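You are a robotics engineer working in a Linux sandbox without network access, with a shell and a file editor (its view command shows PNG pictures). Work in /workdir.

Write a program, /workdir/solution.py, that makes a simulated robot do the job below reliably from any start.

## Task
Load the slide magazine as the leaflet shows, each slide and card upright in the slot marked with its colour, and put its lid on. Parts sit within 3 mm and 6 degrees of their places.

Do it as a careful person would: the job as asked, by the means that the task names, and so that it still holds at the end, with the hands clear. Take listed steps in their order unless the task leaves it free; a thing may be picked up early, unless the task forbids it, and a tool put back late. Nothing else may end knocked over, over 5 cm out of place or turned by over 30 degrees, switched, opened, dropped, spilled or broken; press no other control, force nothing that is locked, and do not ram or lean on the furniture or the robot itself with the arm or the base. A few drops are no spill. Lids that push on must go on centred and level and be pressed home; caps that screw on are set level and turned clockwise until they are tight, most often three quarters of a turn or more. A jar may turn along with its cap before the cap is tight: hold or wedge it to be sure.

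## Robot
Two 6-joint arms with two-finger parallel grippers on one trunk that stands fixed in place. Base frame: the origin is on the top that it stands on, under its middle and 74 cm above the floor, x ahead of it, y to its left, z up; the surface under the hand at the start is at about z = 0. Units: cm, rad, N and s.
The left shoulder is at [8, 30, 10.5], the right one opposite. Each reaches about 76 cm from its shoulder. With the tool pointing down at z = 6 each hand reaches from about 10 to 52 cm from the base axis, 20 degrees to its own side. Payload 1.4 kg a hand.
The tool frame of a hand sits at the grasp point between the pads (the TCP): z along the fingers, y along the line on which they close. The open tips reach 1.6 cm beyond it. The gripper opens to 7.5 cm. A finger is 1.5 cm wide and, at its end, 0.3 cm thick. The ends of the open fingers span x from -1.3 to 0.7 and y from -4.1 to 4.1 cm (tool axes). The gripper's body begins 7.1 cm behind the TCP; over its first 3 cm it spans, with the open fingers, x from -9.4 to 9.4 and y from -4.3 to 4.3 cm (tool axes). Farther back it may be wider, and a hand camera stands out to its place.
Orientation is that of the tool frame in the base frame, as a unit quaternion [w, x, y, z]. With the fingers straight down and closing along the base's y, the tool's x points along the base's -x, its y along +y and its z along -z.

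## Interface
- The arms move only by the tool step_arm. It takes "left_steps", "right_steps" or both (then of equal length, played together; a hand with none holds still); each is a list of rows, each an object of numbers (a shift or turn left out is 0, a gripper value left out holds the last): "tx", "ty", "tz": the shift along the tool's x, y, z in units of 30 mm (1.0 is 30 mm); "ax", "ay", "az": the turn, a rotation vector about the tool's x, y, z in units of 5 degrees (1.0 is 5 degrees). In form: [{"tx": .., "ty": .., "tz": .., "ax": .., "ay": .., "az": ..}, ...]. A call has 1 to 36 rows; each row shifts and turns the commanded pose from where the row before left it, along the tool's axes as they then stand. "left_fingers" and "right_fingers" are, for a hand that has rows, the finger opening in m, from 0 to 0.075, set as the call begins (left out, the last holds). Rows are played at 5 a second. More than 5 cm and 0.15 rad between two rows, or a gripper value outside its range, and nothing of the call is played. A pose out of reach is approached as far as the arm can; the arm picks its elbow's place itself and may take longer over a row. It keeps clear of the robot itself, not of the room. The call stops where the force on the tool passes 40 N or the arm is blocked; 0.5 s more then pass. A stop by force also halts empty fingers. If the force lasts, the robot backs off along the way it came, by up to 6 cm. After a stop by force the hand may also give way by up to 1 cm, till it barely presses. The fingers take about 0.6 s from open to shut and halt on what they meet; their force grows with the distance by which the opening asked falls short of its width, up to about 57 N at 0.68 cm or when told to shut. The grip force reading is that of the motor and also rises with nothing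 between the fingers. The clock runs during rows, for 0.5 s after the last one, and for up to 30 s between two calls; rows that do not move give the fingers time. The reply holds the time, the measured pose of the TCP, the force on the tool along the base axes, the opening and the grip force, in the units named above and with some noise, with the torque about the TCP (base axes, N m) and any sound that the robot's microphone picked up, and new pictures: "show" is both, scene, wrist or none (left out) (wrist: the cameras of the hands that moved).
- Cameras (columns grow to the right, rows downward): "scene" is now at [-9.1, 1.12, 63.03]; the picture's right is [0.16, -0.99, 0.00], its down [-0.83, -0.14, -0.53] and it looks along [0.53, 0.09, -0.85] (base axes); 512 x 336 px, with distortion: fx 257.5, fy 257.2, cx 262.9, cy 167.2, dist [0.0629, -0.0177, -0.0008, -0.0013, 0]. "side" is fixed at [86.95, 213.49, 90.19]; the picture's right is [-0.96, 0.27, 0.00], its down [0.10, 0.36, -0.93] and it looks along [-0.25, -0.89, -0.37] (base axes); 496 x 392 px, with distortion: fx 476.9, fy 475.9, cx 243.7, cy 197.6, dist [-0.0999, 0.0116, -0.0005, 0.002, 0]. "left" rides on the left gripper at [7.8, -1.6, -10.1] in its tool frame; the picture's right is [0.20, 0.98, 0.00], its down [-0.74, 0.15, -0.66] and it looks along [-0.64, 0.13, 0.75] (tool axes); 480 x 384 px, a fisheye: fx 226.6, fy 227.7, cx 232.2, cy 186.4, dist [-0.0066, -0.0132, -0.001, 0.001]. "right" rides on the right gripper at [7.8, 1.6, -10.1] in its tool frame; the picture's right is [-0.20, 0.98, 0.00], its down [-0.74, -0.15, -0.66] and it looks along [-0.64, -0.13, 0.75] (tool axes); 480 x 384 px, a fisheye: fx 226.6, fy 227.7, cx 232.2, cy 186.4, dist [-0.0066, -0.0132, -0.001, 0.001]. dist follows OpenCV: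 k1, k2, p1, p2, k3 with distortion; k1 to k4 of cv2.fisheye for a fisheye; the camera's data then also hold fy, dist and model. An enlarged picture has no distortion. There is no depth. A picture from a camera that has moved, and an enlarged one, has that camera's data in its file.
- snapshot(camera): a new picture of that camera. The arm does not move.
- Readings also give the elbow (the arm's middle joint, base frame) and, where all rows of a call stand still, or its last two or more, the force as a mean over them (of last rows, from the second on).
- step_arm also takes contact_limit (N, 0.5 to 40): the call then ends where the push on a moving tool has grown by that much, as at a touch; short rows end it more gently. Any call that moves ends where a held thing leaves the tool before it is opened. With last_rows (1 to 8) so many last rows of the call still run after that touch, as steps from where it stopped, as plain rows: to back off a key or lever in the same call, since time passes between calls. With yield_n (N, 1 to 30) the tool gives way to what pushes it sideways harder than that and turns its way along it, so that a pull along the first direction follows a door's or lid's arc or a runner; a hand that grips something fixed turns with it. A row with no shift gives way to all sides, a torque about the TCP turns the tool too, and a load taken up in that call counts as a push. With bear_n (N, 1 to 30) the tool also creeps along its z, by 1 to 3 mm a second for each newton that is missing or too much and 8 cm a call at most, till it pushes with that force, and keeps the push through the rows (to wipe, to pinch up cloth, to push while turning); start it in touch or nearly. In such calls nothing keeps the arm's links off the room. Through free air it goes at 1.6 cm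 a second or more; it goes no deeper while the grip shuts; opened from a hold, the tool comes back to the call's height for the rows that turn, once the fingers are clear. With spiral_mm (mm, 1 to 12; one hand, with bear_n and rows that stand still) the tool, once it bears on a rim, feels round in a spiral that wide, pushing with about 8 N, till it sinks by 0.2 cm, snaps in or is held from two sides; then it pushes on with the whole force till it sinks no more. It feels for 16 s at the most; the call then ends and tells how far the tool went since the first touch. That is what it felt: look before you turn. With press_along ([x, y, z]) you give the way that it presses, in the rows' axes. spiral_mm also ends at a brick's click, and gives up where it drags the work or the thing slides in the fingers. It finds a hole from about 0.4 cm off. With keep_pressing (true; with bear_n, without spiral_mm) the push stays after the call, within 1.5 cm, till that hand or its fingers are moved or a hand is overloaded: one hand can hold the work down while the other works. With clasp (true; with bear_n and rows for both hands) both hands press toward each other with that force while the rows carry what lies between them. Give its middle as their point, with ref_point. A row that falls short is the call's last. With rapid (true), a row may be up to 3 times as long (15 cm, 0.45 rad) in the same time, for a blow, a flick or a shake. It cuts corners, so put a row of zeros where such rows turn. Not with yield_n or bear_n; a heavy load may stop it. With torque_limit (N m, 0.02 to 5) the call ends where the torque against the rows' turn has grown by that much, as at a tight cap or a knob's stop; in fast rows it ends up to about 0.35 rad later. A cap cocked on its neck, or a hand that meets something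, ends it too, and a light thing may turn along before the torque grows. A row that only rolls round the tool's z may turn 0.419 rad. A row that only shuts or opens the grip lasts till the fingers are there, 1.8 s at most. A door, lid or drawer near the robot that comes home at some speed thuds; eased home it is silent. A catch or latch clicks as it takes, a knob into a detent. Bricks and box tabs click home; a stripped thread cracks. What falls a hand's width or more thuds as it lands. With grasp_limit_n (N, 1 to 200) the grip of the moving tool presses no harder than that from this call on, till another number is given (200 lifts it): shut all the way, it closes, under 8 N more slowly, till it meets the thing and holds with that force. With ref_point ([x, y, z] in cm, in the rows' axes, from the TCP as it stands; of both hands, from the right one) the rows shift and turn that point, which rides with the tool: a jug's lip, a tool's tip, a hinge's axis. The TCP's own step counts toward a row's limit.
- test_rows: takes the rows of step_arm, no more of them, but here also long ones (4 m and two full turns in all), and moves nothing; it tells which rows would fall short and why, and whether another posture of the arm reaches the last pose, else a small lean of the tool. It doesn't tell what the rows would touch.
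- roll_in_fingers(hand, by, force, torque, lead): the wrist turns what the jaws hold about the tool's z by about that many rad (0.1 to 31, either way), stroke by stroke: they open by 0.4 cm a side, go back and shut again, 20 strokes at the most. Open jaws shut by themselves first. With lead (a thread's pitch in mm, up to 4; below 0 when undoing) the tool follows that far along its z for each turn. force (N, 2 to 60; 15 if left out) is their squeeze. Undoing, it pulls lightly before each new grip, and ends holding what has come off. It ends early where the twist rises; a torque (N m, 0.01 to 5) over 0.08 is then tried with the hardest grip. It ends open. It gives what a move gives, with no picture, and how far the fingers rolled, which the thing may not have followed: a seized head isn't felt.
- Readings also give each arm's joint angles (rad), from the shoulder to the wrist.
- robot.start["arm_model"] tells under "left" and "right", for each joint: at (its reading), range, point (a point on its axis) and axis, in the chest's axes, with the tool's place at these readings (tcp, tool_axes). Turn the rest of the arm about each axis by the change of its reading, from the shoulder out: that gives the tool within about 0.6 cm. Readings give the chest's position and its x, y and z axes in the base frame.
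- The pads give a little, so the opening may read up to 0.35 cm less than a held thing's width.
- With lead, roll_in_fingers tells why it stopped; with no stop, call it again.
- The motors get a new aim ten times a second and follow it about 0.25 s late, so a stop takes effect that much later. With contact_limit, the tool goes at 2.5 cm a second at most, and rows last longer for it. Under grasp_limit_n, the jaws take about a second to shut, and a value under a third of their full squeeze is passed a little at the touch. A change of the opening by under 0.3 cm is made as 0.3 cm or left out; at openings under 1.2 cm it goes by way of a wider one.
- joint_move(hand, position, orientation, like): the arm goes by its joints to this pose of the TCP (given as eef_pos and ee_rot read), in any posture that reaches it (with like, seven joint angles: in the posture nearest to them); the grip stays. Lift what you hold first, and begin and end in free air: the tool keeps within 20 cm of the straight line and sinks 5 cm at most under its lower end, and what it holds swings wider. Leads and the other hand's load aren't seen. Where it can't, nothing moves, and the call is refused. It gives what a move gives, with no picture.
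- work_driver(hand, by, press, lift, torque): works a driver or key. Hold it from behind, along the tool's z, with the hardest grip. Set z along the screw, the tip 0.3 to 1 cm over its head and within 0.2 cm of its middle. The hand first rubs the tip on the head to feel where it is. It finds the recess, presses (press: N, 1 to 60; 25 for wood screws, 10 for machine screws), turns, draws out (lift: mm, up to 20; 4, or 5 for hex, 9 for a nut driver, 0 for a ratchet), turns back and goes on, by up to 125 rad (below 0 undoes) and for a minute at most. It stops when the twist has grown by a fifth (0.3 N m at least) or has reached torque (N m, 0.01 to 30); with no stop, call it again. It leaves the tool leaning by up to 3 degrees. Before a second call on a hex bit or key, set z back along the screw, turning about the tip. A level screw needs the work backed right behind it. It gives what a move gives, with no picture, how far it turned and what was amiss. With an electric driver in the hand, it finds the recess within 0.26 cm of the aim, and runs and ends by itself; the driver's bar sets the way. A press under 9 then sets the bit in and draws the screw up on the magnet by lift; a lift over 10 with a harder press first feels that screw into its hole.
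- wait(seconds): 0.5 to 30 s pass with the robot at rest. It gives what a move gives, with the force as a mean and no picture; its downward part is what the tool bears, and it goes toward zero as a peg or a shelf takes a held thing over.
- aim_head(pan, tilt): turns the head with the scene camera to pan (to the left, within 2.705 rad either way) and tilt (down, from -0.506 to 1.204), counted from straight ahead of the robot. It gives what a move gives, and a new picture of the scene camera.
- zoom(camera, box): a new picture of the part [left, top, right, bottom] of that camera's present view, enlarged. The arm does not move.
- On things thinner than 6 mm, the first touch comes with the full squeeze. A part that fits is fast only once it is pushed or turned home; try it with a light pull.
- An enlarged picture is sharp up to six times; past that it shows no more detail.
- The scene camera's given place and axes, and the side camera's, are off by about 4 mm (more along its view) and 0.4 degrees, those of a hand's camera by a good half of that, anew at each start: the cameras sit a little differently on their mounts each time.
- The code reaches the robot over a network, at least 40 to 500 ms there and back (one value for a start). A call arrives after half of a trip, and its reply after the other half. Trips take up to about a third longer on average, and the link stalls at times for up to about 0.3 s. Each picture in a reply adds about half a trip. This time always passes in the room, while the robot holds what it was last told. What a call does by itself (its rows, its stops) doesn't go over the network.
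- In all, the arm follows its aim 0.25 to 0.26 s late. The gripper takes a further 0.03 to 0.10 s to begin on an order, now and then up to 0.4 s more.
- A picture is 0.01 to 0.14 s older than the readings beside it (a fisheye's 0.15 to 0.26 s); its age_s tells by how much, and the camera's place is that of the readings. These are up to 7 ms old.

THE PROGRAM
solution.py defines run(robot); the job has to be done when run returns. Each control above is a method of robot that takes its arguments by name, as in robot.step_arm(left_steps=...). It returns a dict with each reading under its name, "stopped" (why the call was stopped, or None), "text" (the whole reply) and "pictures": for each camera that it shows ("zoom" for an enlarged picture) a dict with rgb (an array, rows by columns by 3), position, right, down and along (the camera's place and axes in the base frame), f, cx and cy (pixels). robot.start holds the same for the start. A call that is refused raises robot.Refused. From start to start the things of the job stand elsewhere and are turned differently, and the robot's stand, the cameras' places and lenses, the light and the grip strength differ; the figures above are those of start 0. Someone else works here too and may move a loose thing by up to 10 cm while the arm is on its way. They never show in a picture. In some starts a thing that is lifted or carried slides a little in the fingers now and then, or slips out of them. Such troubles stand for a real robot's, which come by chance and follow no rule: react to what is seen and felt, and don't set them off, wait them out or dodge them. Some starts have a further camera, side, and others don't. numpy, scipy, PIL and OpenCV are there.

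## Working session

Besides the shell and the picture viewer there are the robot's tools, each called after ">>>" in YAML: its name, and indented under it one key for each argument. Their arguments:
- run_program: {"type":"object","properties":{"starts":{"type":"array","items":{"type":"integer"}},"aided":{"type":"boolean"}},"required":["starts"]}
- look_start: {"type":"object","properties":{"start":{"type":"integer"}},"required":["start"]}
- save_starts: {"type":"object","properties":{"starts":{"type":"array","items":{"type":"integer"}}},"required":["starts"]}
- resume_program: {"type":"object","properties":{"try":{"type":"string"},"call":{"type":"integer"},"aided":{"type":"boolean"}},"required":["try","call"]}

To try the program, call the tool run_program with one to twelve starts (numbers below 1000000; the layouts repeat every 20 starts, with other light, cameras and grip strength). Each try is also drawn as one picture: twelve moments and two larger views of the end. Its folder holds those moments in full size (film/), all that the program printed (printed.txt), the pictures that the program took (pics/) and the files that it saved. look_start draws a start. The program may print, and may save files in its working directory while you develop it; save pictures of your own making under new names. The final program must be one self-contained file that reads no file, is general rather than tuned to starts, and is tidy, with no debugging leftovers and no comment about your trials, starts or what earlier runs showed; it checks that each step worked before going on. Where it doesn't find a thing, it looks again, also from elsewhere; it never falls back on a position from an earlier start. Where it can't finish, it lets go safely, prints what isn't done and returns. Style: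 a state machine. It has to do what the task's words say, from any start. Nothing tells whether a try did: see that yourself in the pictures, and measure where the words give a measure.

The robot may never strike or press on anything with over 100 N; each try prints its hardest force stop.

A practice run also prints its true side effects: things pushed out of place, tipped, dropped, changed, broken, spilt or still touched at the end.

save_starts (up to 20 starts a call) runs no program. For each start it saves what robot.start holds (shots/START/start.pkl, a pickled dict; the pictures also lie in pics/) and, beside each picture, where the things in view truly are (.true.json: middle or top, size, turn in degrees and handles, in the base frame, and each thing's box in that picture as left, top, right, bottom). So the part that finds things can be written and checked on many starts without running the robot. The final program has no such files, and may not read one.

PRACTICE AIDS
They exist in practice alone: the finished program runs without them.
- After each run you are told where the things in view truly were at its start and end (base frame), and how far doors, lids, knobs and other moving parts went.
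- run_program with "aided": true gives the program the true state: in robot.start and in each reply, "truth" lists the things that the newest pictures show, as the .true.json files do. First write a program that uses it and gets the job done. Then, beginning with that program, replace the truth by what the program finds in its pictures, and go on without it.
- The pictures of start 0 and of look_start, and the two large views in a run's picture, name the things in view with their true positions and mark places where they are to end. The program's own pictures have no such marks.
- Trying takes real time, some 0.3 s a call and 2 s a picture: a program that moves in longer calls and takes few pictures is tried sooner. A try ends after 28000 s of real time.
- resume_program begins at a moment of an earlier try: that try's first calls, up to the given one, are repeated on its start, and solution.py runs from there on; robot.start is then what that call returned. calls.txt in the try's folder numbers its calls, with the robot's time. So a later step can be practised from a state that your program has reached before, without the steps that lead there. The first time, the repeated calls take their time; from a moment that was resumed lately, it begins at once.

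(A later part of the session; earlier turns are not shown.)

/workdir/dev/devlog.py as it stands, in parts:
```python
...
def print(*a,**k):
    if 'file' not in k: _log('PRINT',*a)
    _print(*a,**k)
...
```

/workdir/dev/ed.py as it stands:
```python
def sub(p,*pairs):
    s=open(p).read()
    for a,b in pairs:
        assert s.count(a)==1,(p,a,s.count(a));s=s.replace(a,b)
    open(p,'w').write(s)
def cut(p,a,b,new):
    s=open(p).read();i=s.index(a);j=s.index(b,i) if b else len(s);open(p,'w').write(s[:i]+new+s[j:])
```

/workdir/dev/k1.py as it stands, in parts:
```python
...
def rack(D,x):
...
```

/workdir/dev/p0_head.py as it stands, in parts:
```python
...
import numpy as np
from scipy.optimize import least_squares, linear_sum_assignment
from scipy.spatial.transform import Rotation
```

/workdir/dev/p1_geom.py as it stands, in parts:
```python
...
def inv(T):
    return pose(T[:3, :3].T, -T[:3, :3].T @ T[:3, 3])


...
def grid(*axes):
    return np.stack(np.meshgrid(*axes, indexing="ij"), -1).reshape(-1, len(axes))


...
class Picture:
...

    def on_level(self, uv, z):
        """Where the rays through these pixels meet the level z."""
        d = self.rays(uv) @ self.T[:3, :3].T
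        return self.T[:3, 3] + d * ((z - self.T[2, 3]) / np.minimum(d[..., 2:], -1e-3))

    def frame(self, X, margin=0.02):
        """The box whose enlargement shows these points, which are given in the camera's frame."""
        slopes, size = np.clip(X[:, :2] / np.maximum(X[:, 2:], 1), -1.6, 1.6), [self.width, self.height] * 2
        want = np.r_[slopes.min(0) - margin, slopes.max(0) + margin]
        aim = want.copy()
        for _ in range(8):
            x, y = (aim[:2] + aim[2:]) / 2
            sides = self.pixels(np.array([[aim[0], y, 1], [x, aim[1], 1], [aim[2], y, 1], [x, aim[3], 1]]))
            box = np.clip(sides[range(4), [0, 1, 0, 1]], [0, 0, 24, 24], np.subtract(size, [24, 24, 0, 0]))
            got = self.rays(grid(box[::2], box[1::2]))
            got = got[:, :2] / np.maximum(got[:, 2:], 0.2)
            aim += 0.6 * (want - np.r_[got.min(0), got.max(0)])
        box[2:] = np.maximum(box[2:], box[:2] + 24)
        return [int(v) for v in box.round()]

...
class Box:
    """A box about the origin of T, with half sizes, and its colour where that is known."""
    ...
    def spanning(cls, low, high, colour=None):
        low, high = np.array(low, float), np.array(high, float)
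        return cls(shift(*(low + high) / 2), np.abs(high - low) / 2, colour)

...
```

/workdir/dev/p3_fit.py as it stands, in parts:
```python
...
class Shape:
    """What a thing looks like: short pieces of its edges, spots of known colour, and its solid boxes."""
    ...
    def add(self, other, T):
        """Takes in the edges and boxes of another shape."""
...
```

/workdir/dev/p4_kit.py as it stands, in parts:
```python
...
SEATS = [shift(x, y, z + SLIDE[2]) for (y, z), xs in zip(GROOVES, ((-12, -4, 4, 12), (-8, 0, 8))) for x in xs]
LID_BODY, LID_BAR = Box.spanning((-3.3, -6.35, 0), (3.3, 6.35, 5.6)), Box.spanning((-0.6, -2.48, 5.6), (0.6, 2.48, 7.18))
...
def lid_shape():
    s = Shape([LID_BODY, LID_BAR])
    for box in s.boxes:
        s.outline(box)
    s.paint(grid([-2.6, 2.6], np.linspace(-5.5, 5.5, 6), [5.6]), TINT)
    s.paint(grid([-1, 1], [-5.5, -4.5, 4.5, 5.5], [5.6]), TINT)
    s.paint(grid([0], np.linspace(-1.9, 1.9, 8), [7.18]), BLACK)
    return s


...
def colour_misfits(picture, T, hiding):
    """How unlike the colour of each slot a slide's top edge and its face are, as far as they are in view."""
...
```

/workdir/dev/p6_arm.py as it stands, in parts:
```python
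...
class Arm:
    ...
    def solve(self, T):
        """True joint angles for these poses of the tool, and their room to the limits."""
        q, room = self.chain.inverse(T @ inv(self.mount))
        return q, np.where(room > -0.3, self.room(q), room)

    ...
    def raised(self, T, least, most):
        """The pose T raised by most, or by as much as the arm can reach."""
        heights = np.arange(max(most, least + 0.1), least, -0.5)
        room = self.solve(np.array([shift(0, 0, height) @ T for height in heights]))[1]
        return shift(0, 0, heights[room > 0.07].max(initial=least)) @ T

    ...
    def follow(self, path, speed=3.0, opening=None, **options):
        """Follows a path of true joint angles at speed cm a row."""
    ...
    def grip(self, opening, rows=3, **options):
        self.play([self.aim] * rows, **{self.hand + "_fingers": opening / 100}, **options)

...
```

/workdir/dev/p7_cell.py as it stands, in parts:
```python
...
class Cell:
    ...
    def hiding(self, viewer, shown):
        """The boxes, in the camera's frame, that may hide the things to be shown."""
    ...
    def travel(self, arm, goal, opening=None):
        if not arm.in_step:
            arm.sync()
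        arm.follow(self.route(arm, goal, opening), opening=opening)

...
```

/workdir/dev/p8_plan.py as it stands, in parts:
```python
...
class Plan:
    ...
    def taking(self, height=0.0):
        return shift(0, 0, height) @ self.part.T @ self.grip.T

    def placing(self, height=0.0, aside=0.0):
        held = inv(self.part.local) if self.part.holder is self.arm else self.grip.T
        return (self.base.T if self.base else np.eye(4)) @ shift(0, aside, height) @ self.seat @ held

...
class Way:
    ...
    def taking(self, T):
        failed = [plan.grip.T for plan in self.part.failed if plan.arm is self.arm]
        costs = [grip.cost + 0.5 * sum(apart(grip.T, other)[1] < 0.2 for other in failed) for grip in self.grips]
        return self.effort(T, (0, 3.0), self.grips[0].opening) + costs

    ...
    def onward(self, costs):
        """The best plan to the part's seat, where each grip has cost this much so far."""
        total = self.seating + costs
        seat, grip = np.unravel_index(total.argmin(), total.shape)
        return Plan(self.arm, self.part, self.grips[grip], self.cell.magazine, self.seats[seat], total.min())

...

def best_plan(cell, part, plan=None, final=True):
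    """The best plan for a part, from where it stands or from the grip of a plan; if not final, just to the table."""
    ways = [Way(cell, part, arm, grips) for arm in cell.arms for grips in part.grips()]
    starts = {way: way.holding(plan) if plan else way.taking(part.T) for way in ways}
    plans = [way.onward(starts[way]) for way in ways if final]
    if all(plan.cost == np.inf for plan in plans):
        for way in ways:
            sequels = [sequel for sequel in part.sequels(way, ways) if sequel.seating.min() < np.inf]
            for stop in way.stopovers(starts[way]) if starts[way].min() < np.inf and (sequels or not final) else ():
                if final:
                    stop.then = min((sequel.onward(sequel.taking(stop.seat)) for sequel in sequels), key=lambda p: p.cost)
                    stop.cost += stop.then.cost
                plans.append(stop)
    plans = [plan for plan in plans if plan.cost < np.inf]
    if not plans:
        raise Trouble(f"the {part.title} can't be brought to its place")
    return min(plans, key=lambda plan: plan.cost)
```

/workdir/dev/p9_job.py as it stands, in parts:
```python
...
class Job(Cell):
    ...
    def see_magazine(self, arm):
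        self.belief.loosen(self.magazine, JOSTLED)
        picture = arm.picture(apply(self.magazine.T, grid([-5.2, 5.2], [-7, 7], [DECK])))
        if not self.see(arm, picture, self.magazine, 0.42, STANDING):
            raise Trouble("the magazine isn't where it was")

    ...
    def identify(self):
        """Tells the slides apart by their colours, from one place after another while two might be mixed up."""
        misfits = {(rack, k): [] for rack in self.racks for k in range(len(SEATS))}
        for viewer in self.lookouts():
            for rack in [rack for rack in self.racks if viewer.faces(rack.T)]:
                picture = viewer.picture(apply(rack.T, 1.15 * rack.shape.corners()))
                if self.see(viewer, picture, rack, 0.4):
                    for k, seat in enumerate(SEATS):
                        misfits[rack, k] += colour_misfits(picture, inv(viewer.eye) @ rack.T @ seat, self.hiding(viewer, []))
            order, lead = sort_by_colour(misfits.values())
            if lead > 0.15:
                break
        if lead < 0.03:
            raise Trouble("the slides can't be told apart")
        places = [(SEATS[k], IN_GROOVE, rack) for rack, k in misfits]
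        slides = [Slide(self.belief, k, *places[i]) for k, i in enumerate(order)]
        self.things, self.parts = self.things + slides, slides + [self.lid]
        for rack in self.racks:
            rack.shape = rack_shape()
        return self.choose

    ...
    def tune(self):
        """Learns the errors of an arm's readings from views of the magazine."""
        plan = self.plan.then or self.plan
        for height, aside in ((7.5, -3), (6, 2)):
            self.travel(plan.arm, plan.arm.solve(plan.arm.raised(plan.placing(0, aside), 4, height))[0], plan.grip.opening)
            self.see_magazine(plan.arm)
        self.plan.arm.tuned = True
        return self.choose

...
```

```bash
cd /workdir/runs/029_start1615; ls; cat log.txt | cut -c1-220 | tail -60
```

```text
calls.txt
cp
film
film.png
fits
log.txt
pics
printed.txt
solution.py
[347 0s] CHOOSE left card op=0.88 off=[-0.01 -0.02  0.    0.47 -0.16  0.12] DONE
[347 0s] APPROACH left lid op=0.88 grip=[  0.     0.73   7.6  110.4  110.4  -29.58] cost=0.48 q=[ 1.01  0.54  1.36  0.71  1.55 -0.02]
[347 0s]     route 0.0s len 1.55/1.55 floor [1.7 1.6] 1.6 things 2.0
[349 640s]   #1   lid      s=0.81 c=0.96 n=103 d=[-0.69  1.09  0.09 -0.24 -0.03  0.92] sd=[1.39 1.21 0.08] x2=3
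[349 640s]   #2 W lid      s=0.81 c=0.96 n=103 d=[-0.69  1.09  0.1  -0.24 -0.03  0.92] sd=[1.84 1.7  0.09] x2=2
[350 643s] GRASP left lid op=3.98
[351 643s]   #3   lid      s=0.75 c=0.95 n=86 d=[-0.12 -0.22  0.19 -0.23  0.07  0.5 ] sd=[0.12 0.11 0.08] x2=11
[351 643s]   #4 W lid      s=0.79 c=0.95 n=85 d=[-0.11 -0.34  0.2  -0.09  0.03  0.68] sd=[1.21 1.21 0.08] x2=8
[352 645s]     nudge [ 0.11  0.31 -0.08  0.43  0.19 -0.27] -> [ 0.11 -0.21  0.02 -0.69  0.45 -0.52] [  0   4  -4 -14 -17   3] lag [  6  12  26 -28  10   8] [  2   3  14 -23  -6  10] [0.2, -0.5, 0.8]
[353 646s]     nudge [ 0.11 -0.21  0.02 -0.69  0.45 -0.52] -> [ 0.06 -0.1  -0.01 -0.43  0.47 -0.71] [ 0 -1  1  4  0 -4] lag [  2   3  14 -23  -6  10] [  2   4   9  15  -6 -11] [1.0, 0.1, 0.0]
[356 652s]   #5   lid      s=0.82 c=0.85 n=75 d=[ 0.01 -0.16  0.19  0.51 -0.03 -0.1 ] sd=[0.05 0.14 0.09] x2=8
[356 652s]   #6 W lid      s=0.84 c=0.84 n=75 d=[ 0.   -0.2   0.19  0.77  0.05 -0.05] sd=[0.05 0.7  0.36] x2=1
[356 652s] CARRY left lid op=1.14 off=[-24.43 -16.55   5.63   0.86   0.49  -8.66]
[356 652s]     route 0.1s len 1.30/1.22 floor [0.1 0.3] 0.1 things 0.7
[358 657s]   #7   lid      s=0.72 c=0.82 n=75 d=[-0.01 -0.04  0.02  0.39  0.01  0.02] sd=[0.03 0.04 0.04] x2=4
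[358 657s]   #8 W lid      s=0.72 c=0.82 n=75 d=[-0.01 -0.04  0.02  0.49  0.01  0.01] sd=[0.03 0.69 0.35] x2=0
[359 657s]   #9   magazine s=0.75 c=0.96 n=32 d=[ 0.25 -0.62 -0.02 -0.13  0.01 -0.06] sd=[0.29 0.28 0.07] x2=5
[359 657s]   #10 W magazine s=0.76 c=0.96 n=31 d=[ 0.26 -0.63  0.   -0.03 -0.01 -0.09] sd=[1.23 1.23 0.07] x2=0
[359 657s] ALIGN left lid op=1.14 off=[-0.12 -0.14  5.33  1.05  0.64 -0.14]
[361 661s]   #11   lid      s=0.77 c=0.82 n=75 d=[-0.01 -0.02  0.01  0.22  0.05  0.02] sd=[0.03 0.03 0.03] x2=2
[361 661s]   #12 W lid      s=0.75 c=0.82 n=76 d=[-0.01 -0.03 -0.01  0.33  0.01  0.01] sd=[0.03 0.68 0.35] x2=0
[362 661s]   #13   magazine s=0.77 c=0.95 n=30 d=[ 0.02  0.06  0.   -0.02  0.02 -0.01] sd=[0.12 0.12 0.06] x2=0
[362 661s]   #14 W magazine s=0.81 c=0.96 n=31 d=[ 0.04  0.06 -0.02 -0.04  0.03 -0.23] sd=[1.21 1.21 0.06] x2=0
[363 664s]     nudge [-0.28  0.29 -0.36  0.19  0.71 -0.06] -> [-0.08  0.1  -0.18  0.03  0.19 -0.29] [ 3 -2 -3 -5 -2 -1] lag [ -4 -21  11 -23  -6  -5] [ -7 -27  12 -28 -17  -4] [2.7, -0.6, 0.1]
[364 666s]     nudge [-0.08  0.1  -0.18  0.03  0.19 -0.29] -> [ 0.14  0.02  0.12 -0.26 -0.49 -0.11] [ 0 -7  0 -7  0  4] lag [ -7 -27  12 -28 -17  -4] [ -5 -24  10 -26  -6  15] [2.4, -0.3, 0.3]
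[365 667s]     nudge [ 0.14  0.02  0.12 -0.26 -0.49 -0.11] -> [-0.03 -0.04 -0.24 -0.39  0.35  0.56] [ 0  8  3 -2  0 14] lag [ -5 -24  10 -26  -6  15] [-5 10  7 -9 -6 13] [0.0, -0.2, 0.6]
[366 668s]     nudge [-0.03 -0.04 -0.24 -0.39  0.35  0.56] -> [ 0.05  0.04 -0.13 -0.23  0.04  0.17] [-1 -2 -2  2  0 -9] lag [-5 10  7 -9 -6 13] [ -4 -24   8 -11  -6  -7] [2.8, -1.2, -0.9]
[366 668s] INSERT left lid op=1.14 off=[ 0.12 -0.09  1.88 -1.   -0.41  0.17]
[367 670s]     dip 0.81 [ 0.12 -0.09  1.88 -1.   -0.41  0.17] -> [0.   0.08 0.84 0.34 0.51 0.17] [ 0 28  4 -4  0  0] lag [ -4 -24   8 -11  -6  -7] [-4 10  4 -8 -6 -6] [-21  12] [0.2, -0.5, -0.2]
[368 671s]     dip 0.39 [0.   0.08 0.84 0.34 0.51 0.17] -> [-0.08  0.03  0.4   0.68  1.01 -0.09] [-1 14  1 -4 -6 -3] lag [-4 10  4 -8 -6 -6] [-3 10  3 -4  0 -3] [-21  12] [-0.6, -0.2, -0.1]
[369 671s]   #15   lid      s=0.80 c=0.82 n=75 d=[-0.01 -0.02  0.    0.14  0.07  0.01] sd=[0.03 0.03 0.03] x2=1
[369 671s]   #16 W lid      s=0.79 c=0.82 n=75 d=[-0.01 -0.02 -0.01  0.2   0.05  0.02] sd=[0.03 0.68 0.35] x2=0
[370 671s]   #17   magazine s=0.74 c=0.96 n=32 d=[-0.01 -0.04 -0.03  0.    0.02  0.06] sd=[0.11 0.11 0.06] x2=1
[370 671s]   #18 W magazine s=0.73 c=0.96 n=33 d=[-0.02 -0.04 -0.03  0.01  0.03  0.08] sd=[1.2  1.2  0.06] x2=0
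[370 671s] PRESS left lid op=1.14 off=[-0.08  0.05  0.42  0.64  1.09 -0.05]
[376 681s] RELEASE left lid op=1.14 off=[-0.36 -0.04 -0.24  1.5   0.83 -0.62]
[378 684s] INSPECT left lid op=1.85 off=[0. 0. 0. 0. 0. 0.]
[378 684s] TAP left lid op=1.85 off=[0. 0. 0. 0. 0. 0.]
[380 688s]     dip 1.20 [  -3.17    0.8     4.35 -110.4   110.4   -29.58] -> [  -3.17    0.8     4.35 -110.4   110.4   -29.58] [ 1 32  4 -5  1  0] lag [ -8 -16  23 -24  11  10] [-6 16  6 -6  6  4] [-19  13] [-1.6, -0.1, 
[382 691s] INSPECT left lid op=0.0 off=[0. 0. 0. 0. 0. 0.]
[382 691s]     route 0.0s len 0.19/0.19 floor [3.6 4.2] 3.6 things 1.6
[384 693s]   #19   magazine s=0.70 c=0.97 n=52 d=[-0.06 -0.06 -0.05 -0.12  0.06  0.01] sd=[0.17 0.16 0.09] x2=1
[384 693s]   #20 W magazine s=0.71 c=0.97 n=52 d=[-0.06 -0.06 -0.06 -0.12  0.03 -0.  ] sd=[1.21 1.21 0.09] x2=0
[385 693s]   #21   lid      s=0.77 c=0.95 n=91 d=[ 0.01  0.06 -0.23  0.22 -0.12 -0.02] sd=[0.05 0.06 0.3 ] x2=2
[385 693s]   #22 W lid      s=0.79 c=0.95 n=90 d=[ 0.    0.14 -0.15  1.51  0.08 -0.06] sd=[0.16 0.21 0.67] x2=2
[385 693s] CHOOSE left lid op=1.8 off=[ 0.01  0.03 -0.23  0.21 -0.11 -0.02] DONE
[385 693s] FINISH left lid op=1.8 off=[ 0.01  0.03 -0.23  0.21 -0.11 -0.02]
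[385 693s]     route 0.0s len 0.95/0.95 floor [ 4.2 11.1] 4.2 things 2.6
[386 698s] PRINT The magazine is loaded and its lid is on.
[386 698s] TRUTH [{'name': 'slide magazine', 'centre': [39.7, 16.4, 1.9], 'size': [10.8, 16.5, 3.8], 'yaw': -142.0, 'tilt': 0, 'foot_top_z': [0.0, 3.8]}, {'name': 'index card', 'centre': [40.4, 15.5, 4.6], 'size': [5.0, 
[386 698s] END cpu 9.665467367000002
```

View /workdir/runs/029_start1615/film.png

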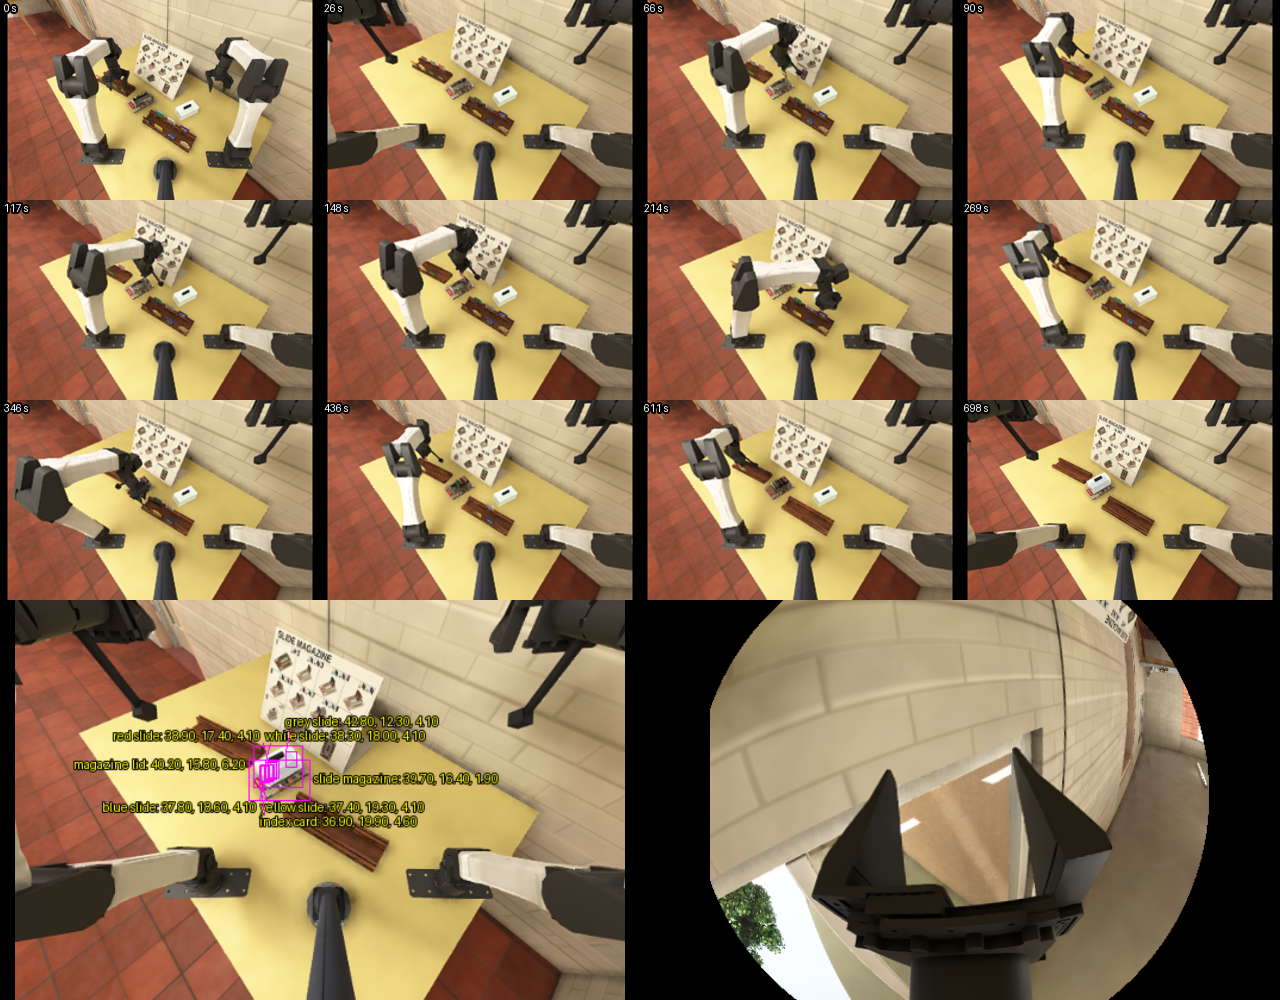

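```bash
cd /workdir/dev; cat p[0-9]*.py > /tmp/all.py; python3 - <<'E'
import ast,re,collections
src=open('/tmp/all.py').read();t=ast.parse(src)
names=set()
for n in ast.walk(t):
    if isinstance(n,(ast.FunctionDef,ast.ClassDef)): names.add(n.name)
    if isinstance(n,ast.Name) and isinstance(n.ctx,ast.Store): names.add(n.id)
    if isinstance(n,ast.Attribute) and isinstance(n.ctx,ast.Store): names.add(n.attr)
    if isinstance(n,ast.alias): names.add(n.asname or n.name)
loads=collections.Counter()
for n in ast.walk(t):
    if isinstance(n,ast.Name) and isinstance(n.ctx,ast.Load): loads[n.id]+=1
    if isinstance(n,ast.Attribute) and isinstance(n.ctx,ast.Load): loads[n.attr]+=1
print('unused',[n for n in names if not loads[n]])
for f in ast.walk(t):
    if isinstance(f,ast.FunctionDef):
        st={n.id for n in ast.walk(f) if isinstance(n,ast.Name) and isinstance(n.ctx,ast.Store)}|{a.arg for a in f.args.args}
        ld={n.id for n in ast.walk(f) if isinstance(n,ast.Name) and isinstance(n.ctx,ast.Load)}
        u=st-ld-{'_','self'}
        if u: print(f.name,u)
L=[len(l) for l in src.split('\n')];print(len(L),sum(l>120 for l in L),max(L))
E
cat slips.py; ls ../runs; cat sm.py
```

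```text
unused ['least_squares', '_', 'on_level', '__getitem__']
sequels {'ways'}
sequels {'way'}
1773 12 125
import sys,glob,re,numpy as np
for r in sys.argv[1:]:
  for d in sorted(glob.glob(f'/workdir/runs/{int(r):03d}_start*')):
    state='';out=[];rows=[];first=False
    for l in open(d+'/log.txt'):
        m=re.match(r'\[(\d+) (\d+)s\] (.*)',l)
        if not m: continue
        t=m[3];w=t.split()[0]
        if w.isupper() and w not in('PRINT',): state=w
        f=re.match(r'\s+#(\d+) (W| ) (\w+)\s+s=(\S+) c=(\S+) n=(\S+) d=\[(.*?)\].*x2=(\S+)',t)
        if not f or f[3] in('rack','magazine') or state not in('GRASP','CARRY','ALIGN','SET_DOWN'): continue
        s,c,dv=float(f[4]),float(f[5]),np.array([float(x) for x in f[7].split()])
        if f[2]=='W':
            v=dv if s+c>prev[0]+prev[1]+.07 and s>prev[0] else prev[2]
            if state!='GRASP' and (abs(v[[0,2]]).max()>.12 or abs(v[4])>2) or state=='GRASP' and (abs(v[[0,2]]).max()>.3 or abs(v[4])>3): out.append(f'#{f[1]} {state[:3]} {f[3][:4]} {v[[0,2,4]].round(1).tolist()}')
        prev=(s,c,dv)
    print(d.split('/')[-1],'; '.join(out))
002_start0
003_start0
004_start0
005_start0
005_start7
006_start8
007_start8
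008_start8
009_start8
010_start8
011_start8
012_start13
012_start17
012_start2
012_start4
012_start9
013_start8
014_start8
015_start2
015_start8
016_start8
017_start13
017_start4
017_start8
018_start13
018_start4
018_start8
019_start13
020_start2
020_start8
021_start13
021_start17
021_start2
021_start4
021_start9
022_start0
022_start1
022_start13
022_start3
022_start5
022_start9
023_start106
023_start207
023_start25
023_start310
023_start411
023_start512
023_start614
023_start715
023_start816
023_start918
024_start1002
024_start1104
024_start1208
024_start1317
024_start1427
024_start1510
024_start1615
024_start1700
025_start0
026_start1002
026_start17
026_start6
027_start2
027_start8
028_start1615
029_start1615
"""sm.py run: summary of each start's log"""
import sys,glob,re
for d in sorted(glob.glob(f'/workdir/runs/{int(sys.argv[1]):03d}_start{sys.argv[2] if len(sys.argv)>2 else "*"}')):
    L=open(d+'/log.txt').read().split('\n');out=[];prev=None;state='';cur=''
    for l in L:
        m=re.match(r'\[(\d+) (\d+)s\] (.*)',l)
        if not m: 
            if l.strip(): out.append(l[:100])
            continue
        n,t=int(m[1]),m[3]
        w=t.split()[0]
        if w.isupper() and w not in('PRINT','STOPPED','SOUND','REFUSED','END','TRUTH'): state=w
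        if w=='APPROACH': out.append(f"|{n}:{t.split()[1][0]}-{t.split()[2][:3]}")
        elif w=='INSERT': out.append('i')
        elif w in('SET_DOWN','TAP','RECOVER'): out.append(w.lower())
        elif w in('PRINT','STOPPED','SOUND','REFUSED','END'): out.append(f'<{n} {t[:90]}>')
        elif w=='CHOOSE' and 'DONE' in t:
            v=[float(x) for x in re.search(r'off=\[(.*?)\]',t)[1].split()]
            if abs(v[2])>.2 or abs(v[1])>.2: out.append(f'(END {v})')
        f=re.match(r'\s+#(\d+) (W| ) (\w+)\s+s=(\S+) c=(\S+) n=\S+ d=\[(.*?)\]',t)
        if f:
            s,c,dv=float(f[4]),float(f[5]),[float(x) for x in f[6].split()]
            if f[2]=='W':
                if s+c>prev[0]+prev[1]+.07 and (max(abs(x) for x in dv[:3])>.3 or max(abs(x) for x in dv[3:])>3): out.append(f'{{{state[:3].lower()} #{f[1]} {f[3][:3]} {prev[0]:.2f}>{s:.2f} {[round(x,1) for x in dv]}}}')
                elif s<.45: out.append(f'{{{state[:3].lower()} #{f[1]} {f[3][:3]} low {s}}}')
            elif s<.35: out.append(f'{{#{f[1]} {f[3][:3]} {s}}}')
            prev=(s,c)
    print(d.split('/')[-1],' '.join(out))
```

```bash
cd /workdir/dev; python3 slips.py 22 23 24 | cut -c1-700; awk 'length>120{print FILENAME": "FNR": "$0}' p[0-9]*.py
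```

```text
022_start0 
022_start1 #158 CAR card [-0.2, -0.1, 0.7]
022_start13 #336 CAR card [-0.0, -0.6, 1.0]
022_start3 #348 CAR card [-0.2, 0.1, -1.6]
022_start5 #164 GRA card [0.6, 0.0, 1.0]
022_start9 #161 CAR oran [0.0, -0.1, 1.5]
023_start106 #403 GRA lid [-0.9, 0.2, 0.0]
023_start207 
023_start25 
023_start310 #62 CAR pink [-0.0, 0.2, 1.0]; #158 CAR card [-0.1, -0.8, -3.1]; #206 CAR teal [-0.0, -0.1, -1.0]
023_start411 
023_start512 #164 GRA card [-0.3, 0.2, -1.3]; #214 CAR teal [-0.1, -0.2, -1.1]; #286 CAR blue [-0.1, -0.2, -1.6]; #368 ALI lid [0.0, -0.4, 0.1]
023_start614 #42 ALI grey [0.0, 0.2, 0.5]
023_start715 #111 GRA purp [-0.4, 0.3, 1.0]; #167 GRA card [-0.7, 0.5, 1.6]; #261 ALI red [0.1, -0.2, -1.8]; #331 CAR blue [-0.1, -0.2, -0.0]
023_start816 #110 CAR purp [-0.0, -0.2, -1.4]
023_start918 #156 GRA card [0.5, 0.0, 1.1]; #364 GRA card [-0.5, 0.3, -0.9]
024_start1002 
024_start1104 #146 ALI oran [0.1, 0.1, -0.4]
024_start1208 
024_start1317 #220 GRA card [0.3, -0.1, 0.2]
024_start1427 #14 CAR brow [-0.0, -0.3, -0.7]; #58 ALI grey [0.2, 0.0, -1.5]; #150 CAR oran [-0.1, -0.4, 3.5]; #246 CAR red [0.0, -0.3, 5.1]
024_start1510 
024_start1615 #111 GRA purp [-0.3, 0.2, 0.8]; #159 GRA card [-0.5, 0.5, 1.1]; #281 CAR blue [-0.1, 0.1, -0.4]
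024_start1700 
p3_fit.py: 82:         self.T, self.score, self.colour, self.merit, self.information, self.pull = T, score, colour, merit, information, pull
p3_fit.py: 232:     """The likeliest few vacant places of a shape on the whole table, by its colours and those of the bare top round it."""
p4_kit.py: 19: LID_BODY, LID_BAR = Box.spanning((-3.3, -6.35, 0), (3.3, 6.35, 5.6)), Box.spanning((-0.6, -2.48, 5.6), (0.6, 2.48, 7.18))
p4_kit.py: 138:             (-0.57, 0, 1.44), (0.73, 0, 1.44), (0.73, 0.26, 1.44), (0.75, 0.72, -1.26), (0.95, 1.43, -3.5), (-4.49, 0, -4))]
p7_cell.py: 49:             if moved.score > max(least, match.score - 0.03) and moved.merit > match.merit + (-0.05 if unlikely else 0.07):
p7_cell.py: 116:             aside = random.normal(size=6) * [0.2, 0.4, 0.5, 0.6, 0.4, 0.2] - np.array([0, 0.5, 0, 0.2, 0, 0]) * (attempt % 2)
p8_plan.py: 78:     """An arm takes a part by a grip to a seat, in the frame of a base or else on the table; then another plan may follow."""
p8_plan.py: 158:         return np.array([0 if plan.arm is self.arm and np.allclose(grip.T, plan.grip.T) else np.inf for grip in self.grips])
p8_plan.py: 171:         for reach, swing, yaw in grid([24, 30, 36, 42], chain.side * np.arange(-0.8, 1.1, 0.2), np.arange(8) * np.pi / 4):
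p8_plan.py: 190:                     stop.then = min((sequel.onward(sequel.taking(stop.seat)) for sequel in sequels), key=lambda p: p.cost)
p9_job.py: 88:                         misfits[rack, k] += colour_misfits(picture, inv(viewer.eye) @ rack.T @ seat, self.hiding(viewer, []))
p9_job.py: 117:             self.travel(plan.arm, plan.arm.solve(plan.arm.raised(plan.placing(0, aside), 4, height))[0], plan.grip.opening)
```

```bash
cd /workdir/dev; cp -r /workdir/dev /tmp/dev_bak5 2>/dev/null; cat ed.py; grep -ln "on_level\|least_squares" *.py | tr '\n' ' '; cat mall.sh; sed -n 1,200p mock.py
```

```text
def sub(p,*pairs):
    s=open(p).read()
    for a,b in pairs:
        assert s.count(a)==1,(p,a,s.count(a));s=s.replace(a,b)
    open(p,'w').write(s)
def cut(p,a,b,new):
    s=open(p).read();i=s.index(a);j=s.index(b,i) if b else len(s);open(p,'w').write(s[:i]+new+s[j:])
c4.py k3.py m1.py m2.py p0_head.py p1_geom.py #!/bin/bash
# mock over layouts; one line each
cd /workdir/dev
one(){ MOCKDIR=/tmp/mock$1 python3 mock.py $1 > /tmp/mock$1.out 2>&1; echo "$1: $(grep -c SET_DOWN /tmp/mock$1/log.txt) stops; $(grep APPROACH /tmp/mock$1/log.txt | python3 -c "
import sys,re
o=[]
for l in sys.stdin:
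    w=l.split();g=[float(x) for x in re.search(r'grip=\[(.*?)\]',l)[1].split()];c=float(re.search(r'cost=(\S+)',l)[1])
    e=w[4]!='lid' and abs(g[3])>60 and abs(g[4])>60
    o.append(w[3][0]+('E' if e else '')+(f'({w[4][:3]} {c:.1f})' if c>2.5 else ''))
print(' '.join(o))") $(tail -3 /tmp/mock$1.out | tr '\n' ' ' | cut -c1-200)"; }
export -f one
printf '%s\n' "$@" | xargs -P2 -I{} bash -c 'one {}'
import sys,os
from lib import *
import reach
from mock0 import Mock
def prepare(n,G):
    """perfect perception"""
    racks,sl,mag,lid=reach.layout(n)
    def see(self,viewer,picture,thing,least,doubt=None): return True
    G['Cell'].see=see
    G['Arm'].find_fingers=lambda s:None
    def survey(c):
        S=np.eye(6)*1e-6;B=c.belief;g=lambda k:G[k]
        for a in c.arms: c.park(a)
        P=c.overview=c.head.wide;sh=g('leaflet_shape')()
        ms=[Fitter(P,sh,inv(P.T)@T).find(spread_of([1.5,1.5,.4],[.4,.4,6]),1,1000) for T in sweep(P,P.T,sh,lambda x:np.ones(len(x)),3,0)]
        c.leaflet=g('Thing')(B,'leaflet',sh,levelled(P.T@max(ms,key=lambda m:m.score+m.colour).T),S)
        c.magazine=g('Thing')(B,'magazine',g('magazine_shape')(),mag,S);c.lid=g('Lid')(B,'lid',g('lid_shape')(),lid,S)
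        R={k:g('Thing')(B,'rack',g('rack_shape')(),T,S) for k,T in racks.items()}
        s=[g('Slide')(B,k,inv(racks[reach.SEAT[m][0]])@sl[m],S,R[reach.SEAT[m][0]]) for k,m in enumerate(reach.RORDER)]
        c.things=[c.magazine,c.lid,*R.values(),*s];c.parts=s+[c.lid];return c.choose
    G['Job'].survey=survey
    G['Arm'].push=lambda *a:None
if __name__=='__main__':
    n=int(sys.argv[1]);G={'__name__':'sol'};exec(compile(open('../solution.py').read(),'solution.py','exec'),G);prepare(n,G)
    D=os.environ.get('MOCKDIR','/tmp/mock');os.makedirs(D,exist_ok=True);os.chdir(D);open('log.txt','w')
    class M(Mock):
        def step_arm(s,**k):
            for h in s.C:
                if h+'_fingers' in k: s.o[h]=k[h+'_fingers']*100 or G['_D']['job'].plan.grip.width-.07
            return super().step_arm(**k)
    G['run'](M(n))
```

```bash
cd /workdir/dev; python3 - <<'E'
from ed import *
sub('p0_head.py',("import least_squares, linear_sum_assignment","import linear_sum_assignment"))
s=open('p0_head.py').read()
open('p0_head.py','w').write('''"""Loads the slide magazine in the leaflet's order and puts its lid on.

Models of the things are fitted to the pictures, and one filter learns their poses together with the errors of the
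arms and the cameras. The state machine is the class Job at the end. Units are cm, rad and N.
"""
'''+s)
cut('p1_geom.py',"    def on_level(","    def frame(","")
sub('p3_fit.py',
("        self.T, self.score, self.colour, self.merit, self.information, self.pull = T, score, colour, merit, information, pull",
 "        self.T, self.score, self.colour, self.merit = T, score, colour, merit\n        self.information, self.pull = information, pull"),
('"""The likeliest few vacant places of a shape on the whole table, by its colours and those of the bare top round it."""',
 '"""The likeliest few vacant places of a shape on the table, by its colours and those of the bare top round it."""'))
sub('p4_kit.py',
("LID_BODY, LID_BAR = Box.spanning((-3.3, -6.35, 0), (3.3, 6.35, 5.6)), Box.spanning((-0.6, -2.48, 5.6), (0.6, 2.48, 7.18))\n",""),
("    s = Shape([LID_BODY, LID_BAR])","    \"\"\"A hood with a bar on top.\"\"\"\n    s = Shape([Box.spanning((-3.3, -6.35, 0), (3.3, 6.35, 5.6)), Box.spanning((-0.6, -2.48, 5.6), (0.6, 2.48, 7.18))])"),
("""            (-0.57, 0, 1.44), (0.73, 0, 1.44), (0.73, 0.26, 1.44), (0.75, 0.72, -1.26), (0.95, 1.43, -3.5), (-4.49, 0, -4))]""",
"""            (-0.57, 0, 1.44), (0.73, 0, 1.44), (0.73, 0.26, 1.44),
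            (0.75, 0.72, -1.26), (0.95, 1.43, -3.5), (-4.49, 0, -4))]"""))
sub('p7_cell.py',
("""            if moved.score > max(least, match.score - 0.03) and moved.merit > match.merit + (-0.05 if unlikely else 0.07):""",
"""            lead = -0.05 if unlikely else 0.07
            if moved.score > max(least, match.score - 0.03) and moved.merit > match.merit + lead:"""),
("""            aside = random.normal(size=6) * [0.2, 0.4, 0.5, 0.6, 0.4, 0.2] - np.array([0, 0.5, 0, 0.2, 0, 0]) * (attempt % 2)""",
"""            upward = np.array([0, -0.5, 0, -0.2, 0, 0]) * (attempt % 2)
            aside = random.normal(size=6) * [0.2, 0.4, 0.5, 0.6, 0.4, 0.2] + upward"""))
sub('p8_plan.py',
('"""An arm takes a part by a grip to a seat, in the frame of a base or else on the table; then another plan may follow."""',
 '"""An arm takes a part by a grip to a seat, on a base or else on the table; then another plan may follow."""'),
("""        return np.array([0 if plan.arm is self.arm and np.allclose(grip.T, plan.grip.T) else np.inf for grip in self.grips])""",
"""        return np.where([plan.arm is self.arm and np.allclose(grip.T, plan.grip.T) for grip in self.grips], 0, np.inf)"""),
("""        for reach, swing, yaw in grid([24, 30, 36, 42], chain.side * np.arange(-0.8, 1.1, 0.2), np.arange(8) * np.pi / 4):""",
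"""        swings, yaws = chain.side * np.arange(-0.8, 1.1, 0.2), np.arange(8) * np.pi / 4
        for reach, swing, yaw in grid([24, 30, 36, 42], swings, yaws):"""),
("""                    stop.then = min((sequel.onward(sequel.taking(stop.seat)) for sequel in sequels), key=lambda p: p.cost)""",
"""                    stop.then = cheapest(sequel.onward(sequel.taking(stop.seat)) for sequel in sequels)"""),
("""    return min(plans, key=lambda plan: plan.cost)""","""    return cheapest(plans)"""),
("""def best_plan(cell""","""def cheapest(plans):
    return min(plans, key=lambda plan: plan.cost)


def best_plan(cell"""))
sub('p9_job.py',
("""                    for k, seat in enumerate(SEATS):
                        misfits[rack, k] += colour_misfits(picture, inv(viewer.eye) @ rack.T @ seat, self.hiding(viewer, []))""",
"""                    hiding = self.hiding(viewer, [])
                    for k, seat in enumerate(SEATS):
                        misfits[rack, k] += colour_misfits(picture, inv(viewer.eye) @ rack.T @ seat, hiding)"""),
("""        plan = self.plan.then or self.plan
        for height, aside in ((7.5, -3), (6, 2)):
            self.travel(plan.arm, plan.arm.solve(plan.arm.raised(plan.placing(0, aside), 4, height))[0], plan.grip.opening)
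            self.see_magazine(plan.arm)
""","""        plan = self.plan.then or self.plan
        arm = plan.arm
        for height, aside in ((7.5, -3), (6, 2)):
            self.travel(arm, arm.solve(arm.raised(plan.placing(0, aside), 4, height))[0], plan.grip.opening)
            self.see_magazine(arm)
"""))
E
grep -n "LID_BODY\|LID_BAR" *.py; awk 'length>120{print FILENAME": "FNR": "$0}' p[0-9]*.py; ./b.sh; ./mall.sh 0 1 2 3 4 5 6 7 8 9 10 11 12 13 14 15 16 17 18
```

```text
1: 0 stops; l l l l l l l l l l l l l l l The magazine is loaded and its lid is on. 
0: 0 stops; l l l l l l l l l l l l l l l The magazine is loaded and its lid is on. 
3: 0 stops; l l l l l l l l l l l l l l l The magazine is loaded and its lid is on. 
2: 0 stops; l(bro 2.7) l l l l l l l(bla 4.0) l l l l l l l The magazine is loaded and its lid is on. 
4: 0 stops; r r r r r r r r r r r r r r r The magazine is loaded and its lid is on. 
5: 0 stops; r r r r r r r r r r r r r r r The magazine is loaded and its lid is on. 
6: 0 stops; l l l l l l(ora 3.2) l l l l l l l l l The magazine is loaded and its lid is on. 
7: 0 stops; r r r r r r r r r r r r r r r The magazine is loaded and its lid is on. 
8: 0 stops; l l l l l l l l l l l l l l l The magazine is loaded and its lid is on. 
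9: 0 stops; r r r r rE(pur 4.6) r r r r r r r r r r The magazine is loaded and its lid is on. 
10: 0 stops; l lE(gre 4.2) l(pin 3.0) l l l l l l lE(red 4.6) l l l l l The magazine is loaded and its lid is on. 
11: 0 stops; l l l l l l l l l l l l l l l The magazine is loaded and its lid is on. 
12: 0 stops; l l l l l l l l l l l l l l l The magazine is loaded and its lid is on. 
13: 0 stops; r r r r r l l l r l r r r r r The magazine is loaded and its lid is on. 
14: 0 stops; l l l l l l l l l l l l l l r(lid 4.9) The magazine is loaded and its lid is on. 
15: 0 stops; l l l l l l l l l l l l l l l The magazine is loaded and its lid is on. 
16: 0 stops; l l(gre 4.0) l(pin 3.3) l l l l l l lE(red 4.3) l l l l l The magazine is loaded and its lid is on. 
18: 0 stops; l l l l l l l l l l l l l l l The magazine is loaded and its lid is on. 
17: 5 stops; r r r r r r r rE(bla 4.1) r(tea 3.1) r r r rE(yel 5.6) r r(lid 5.1) l(lid 2.5) The magazine is loaded and its lid is on. 
```

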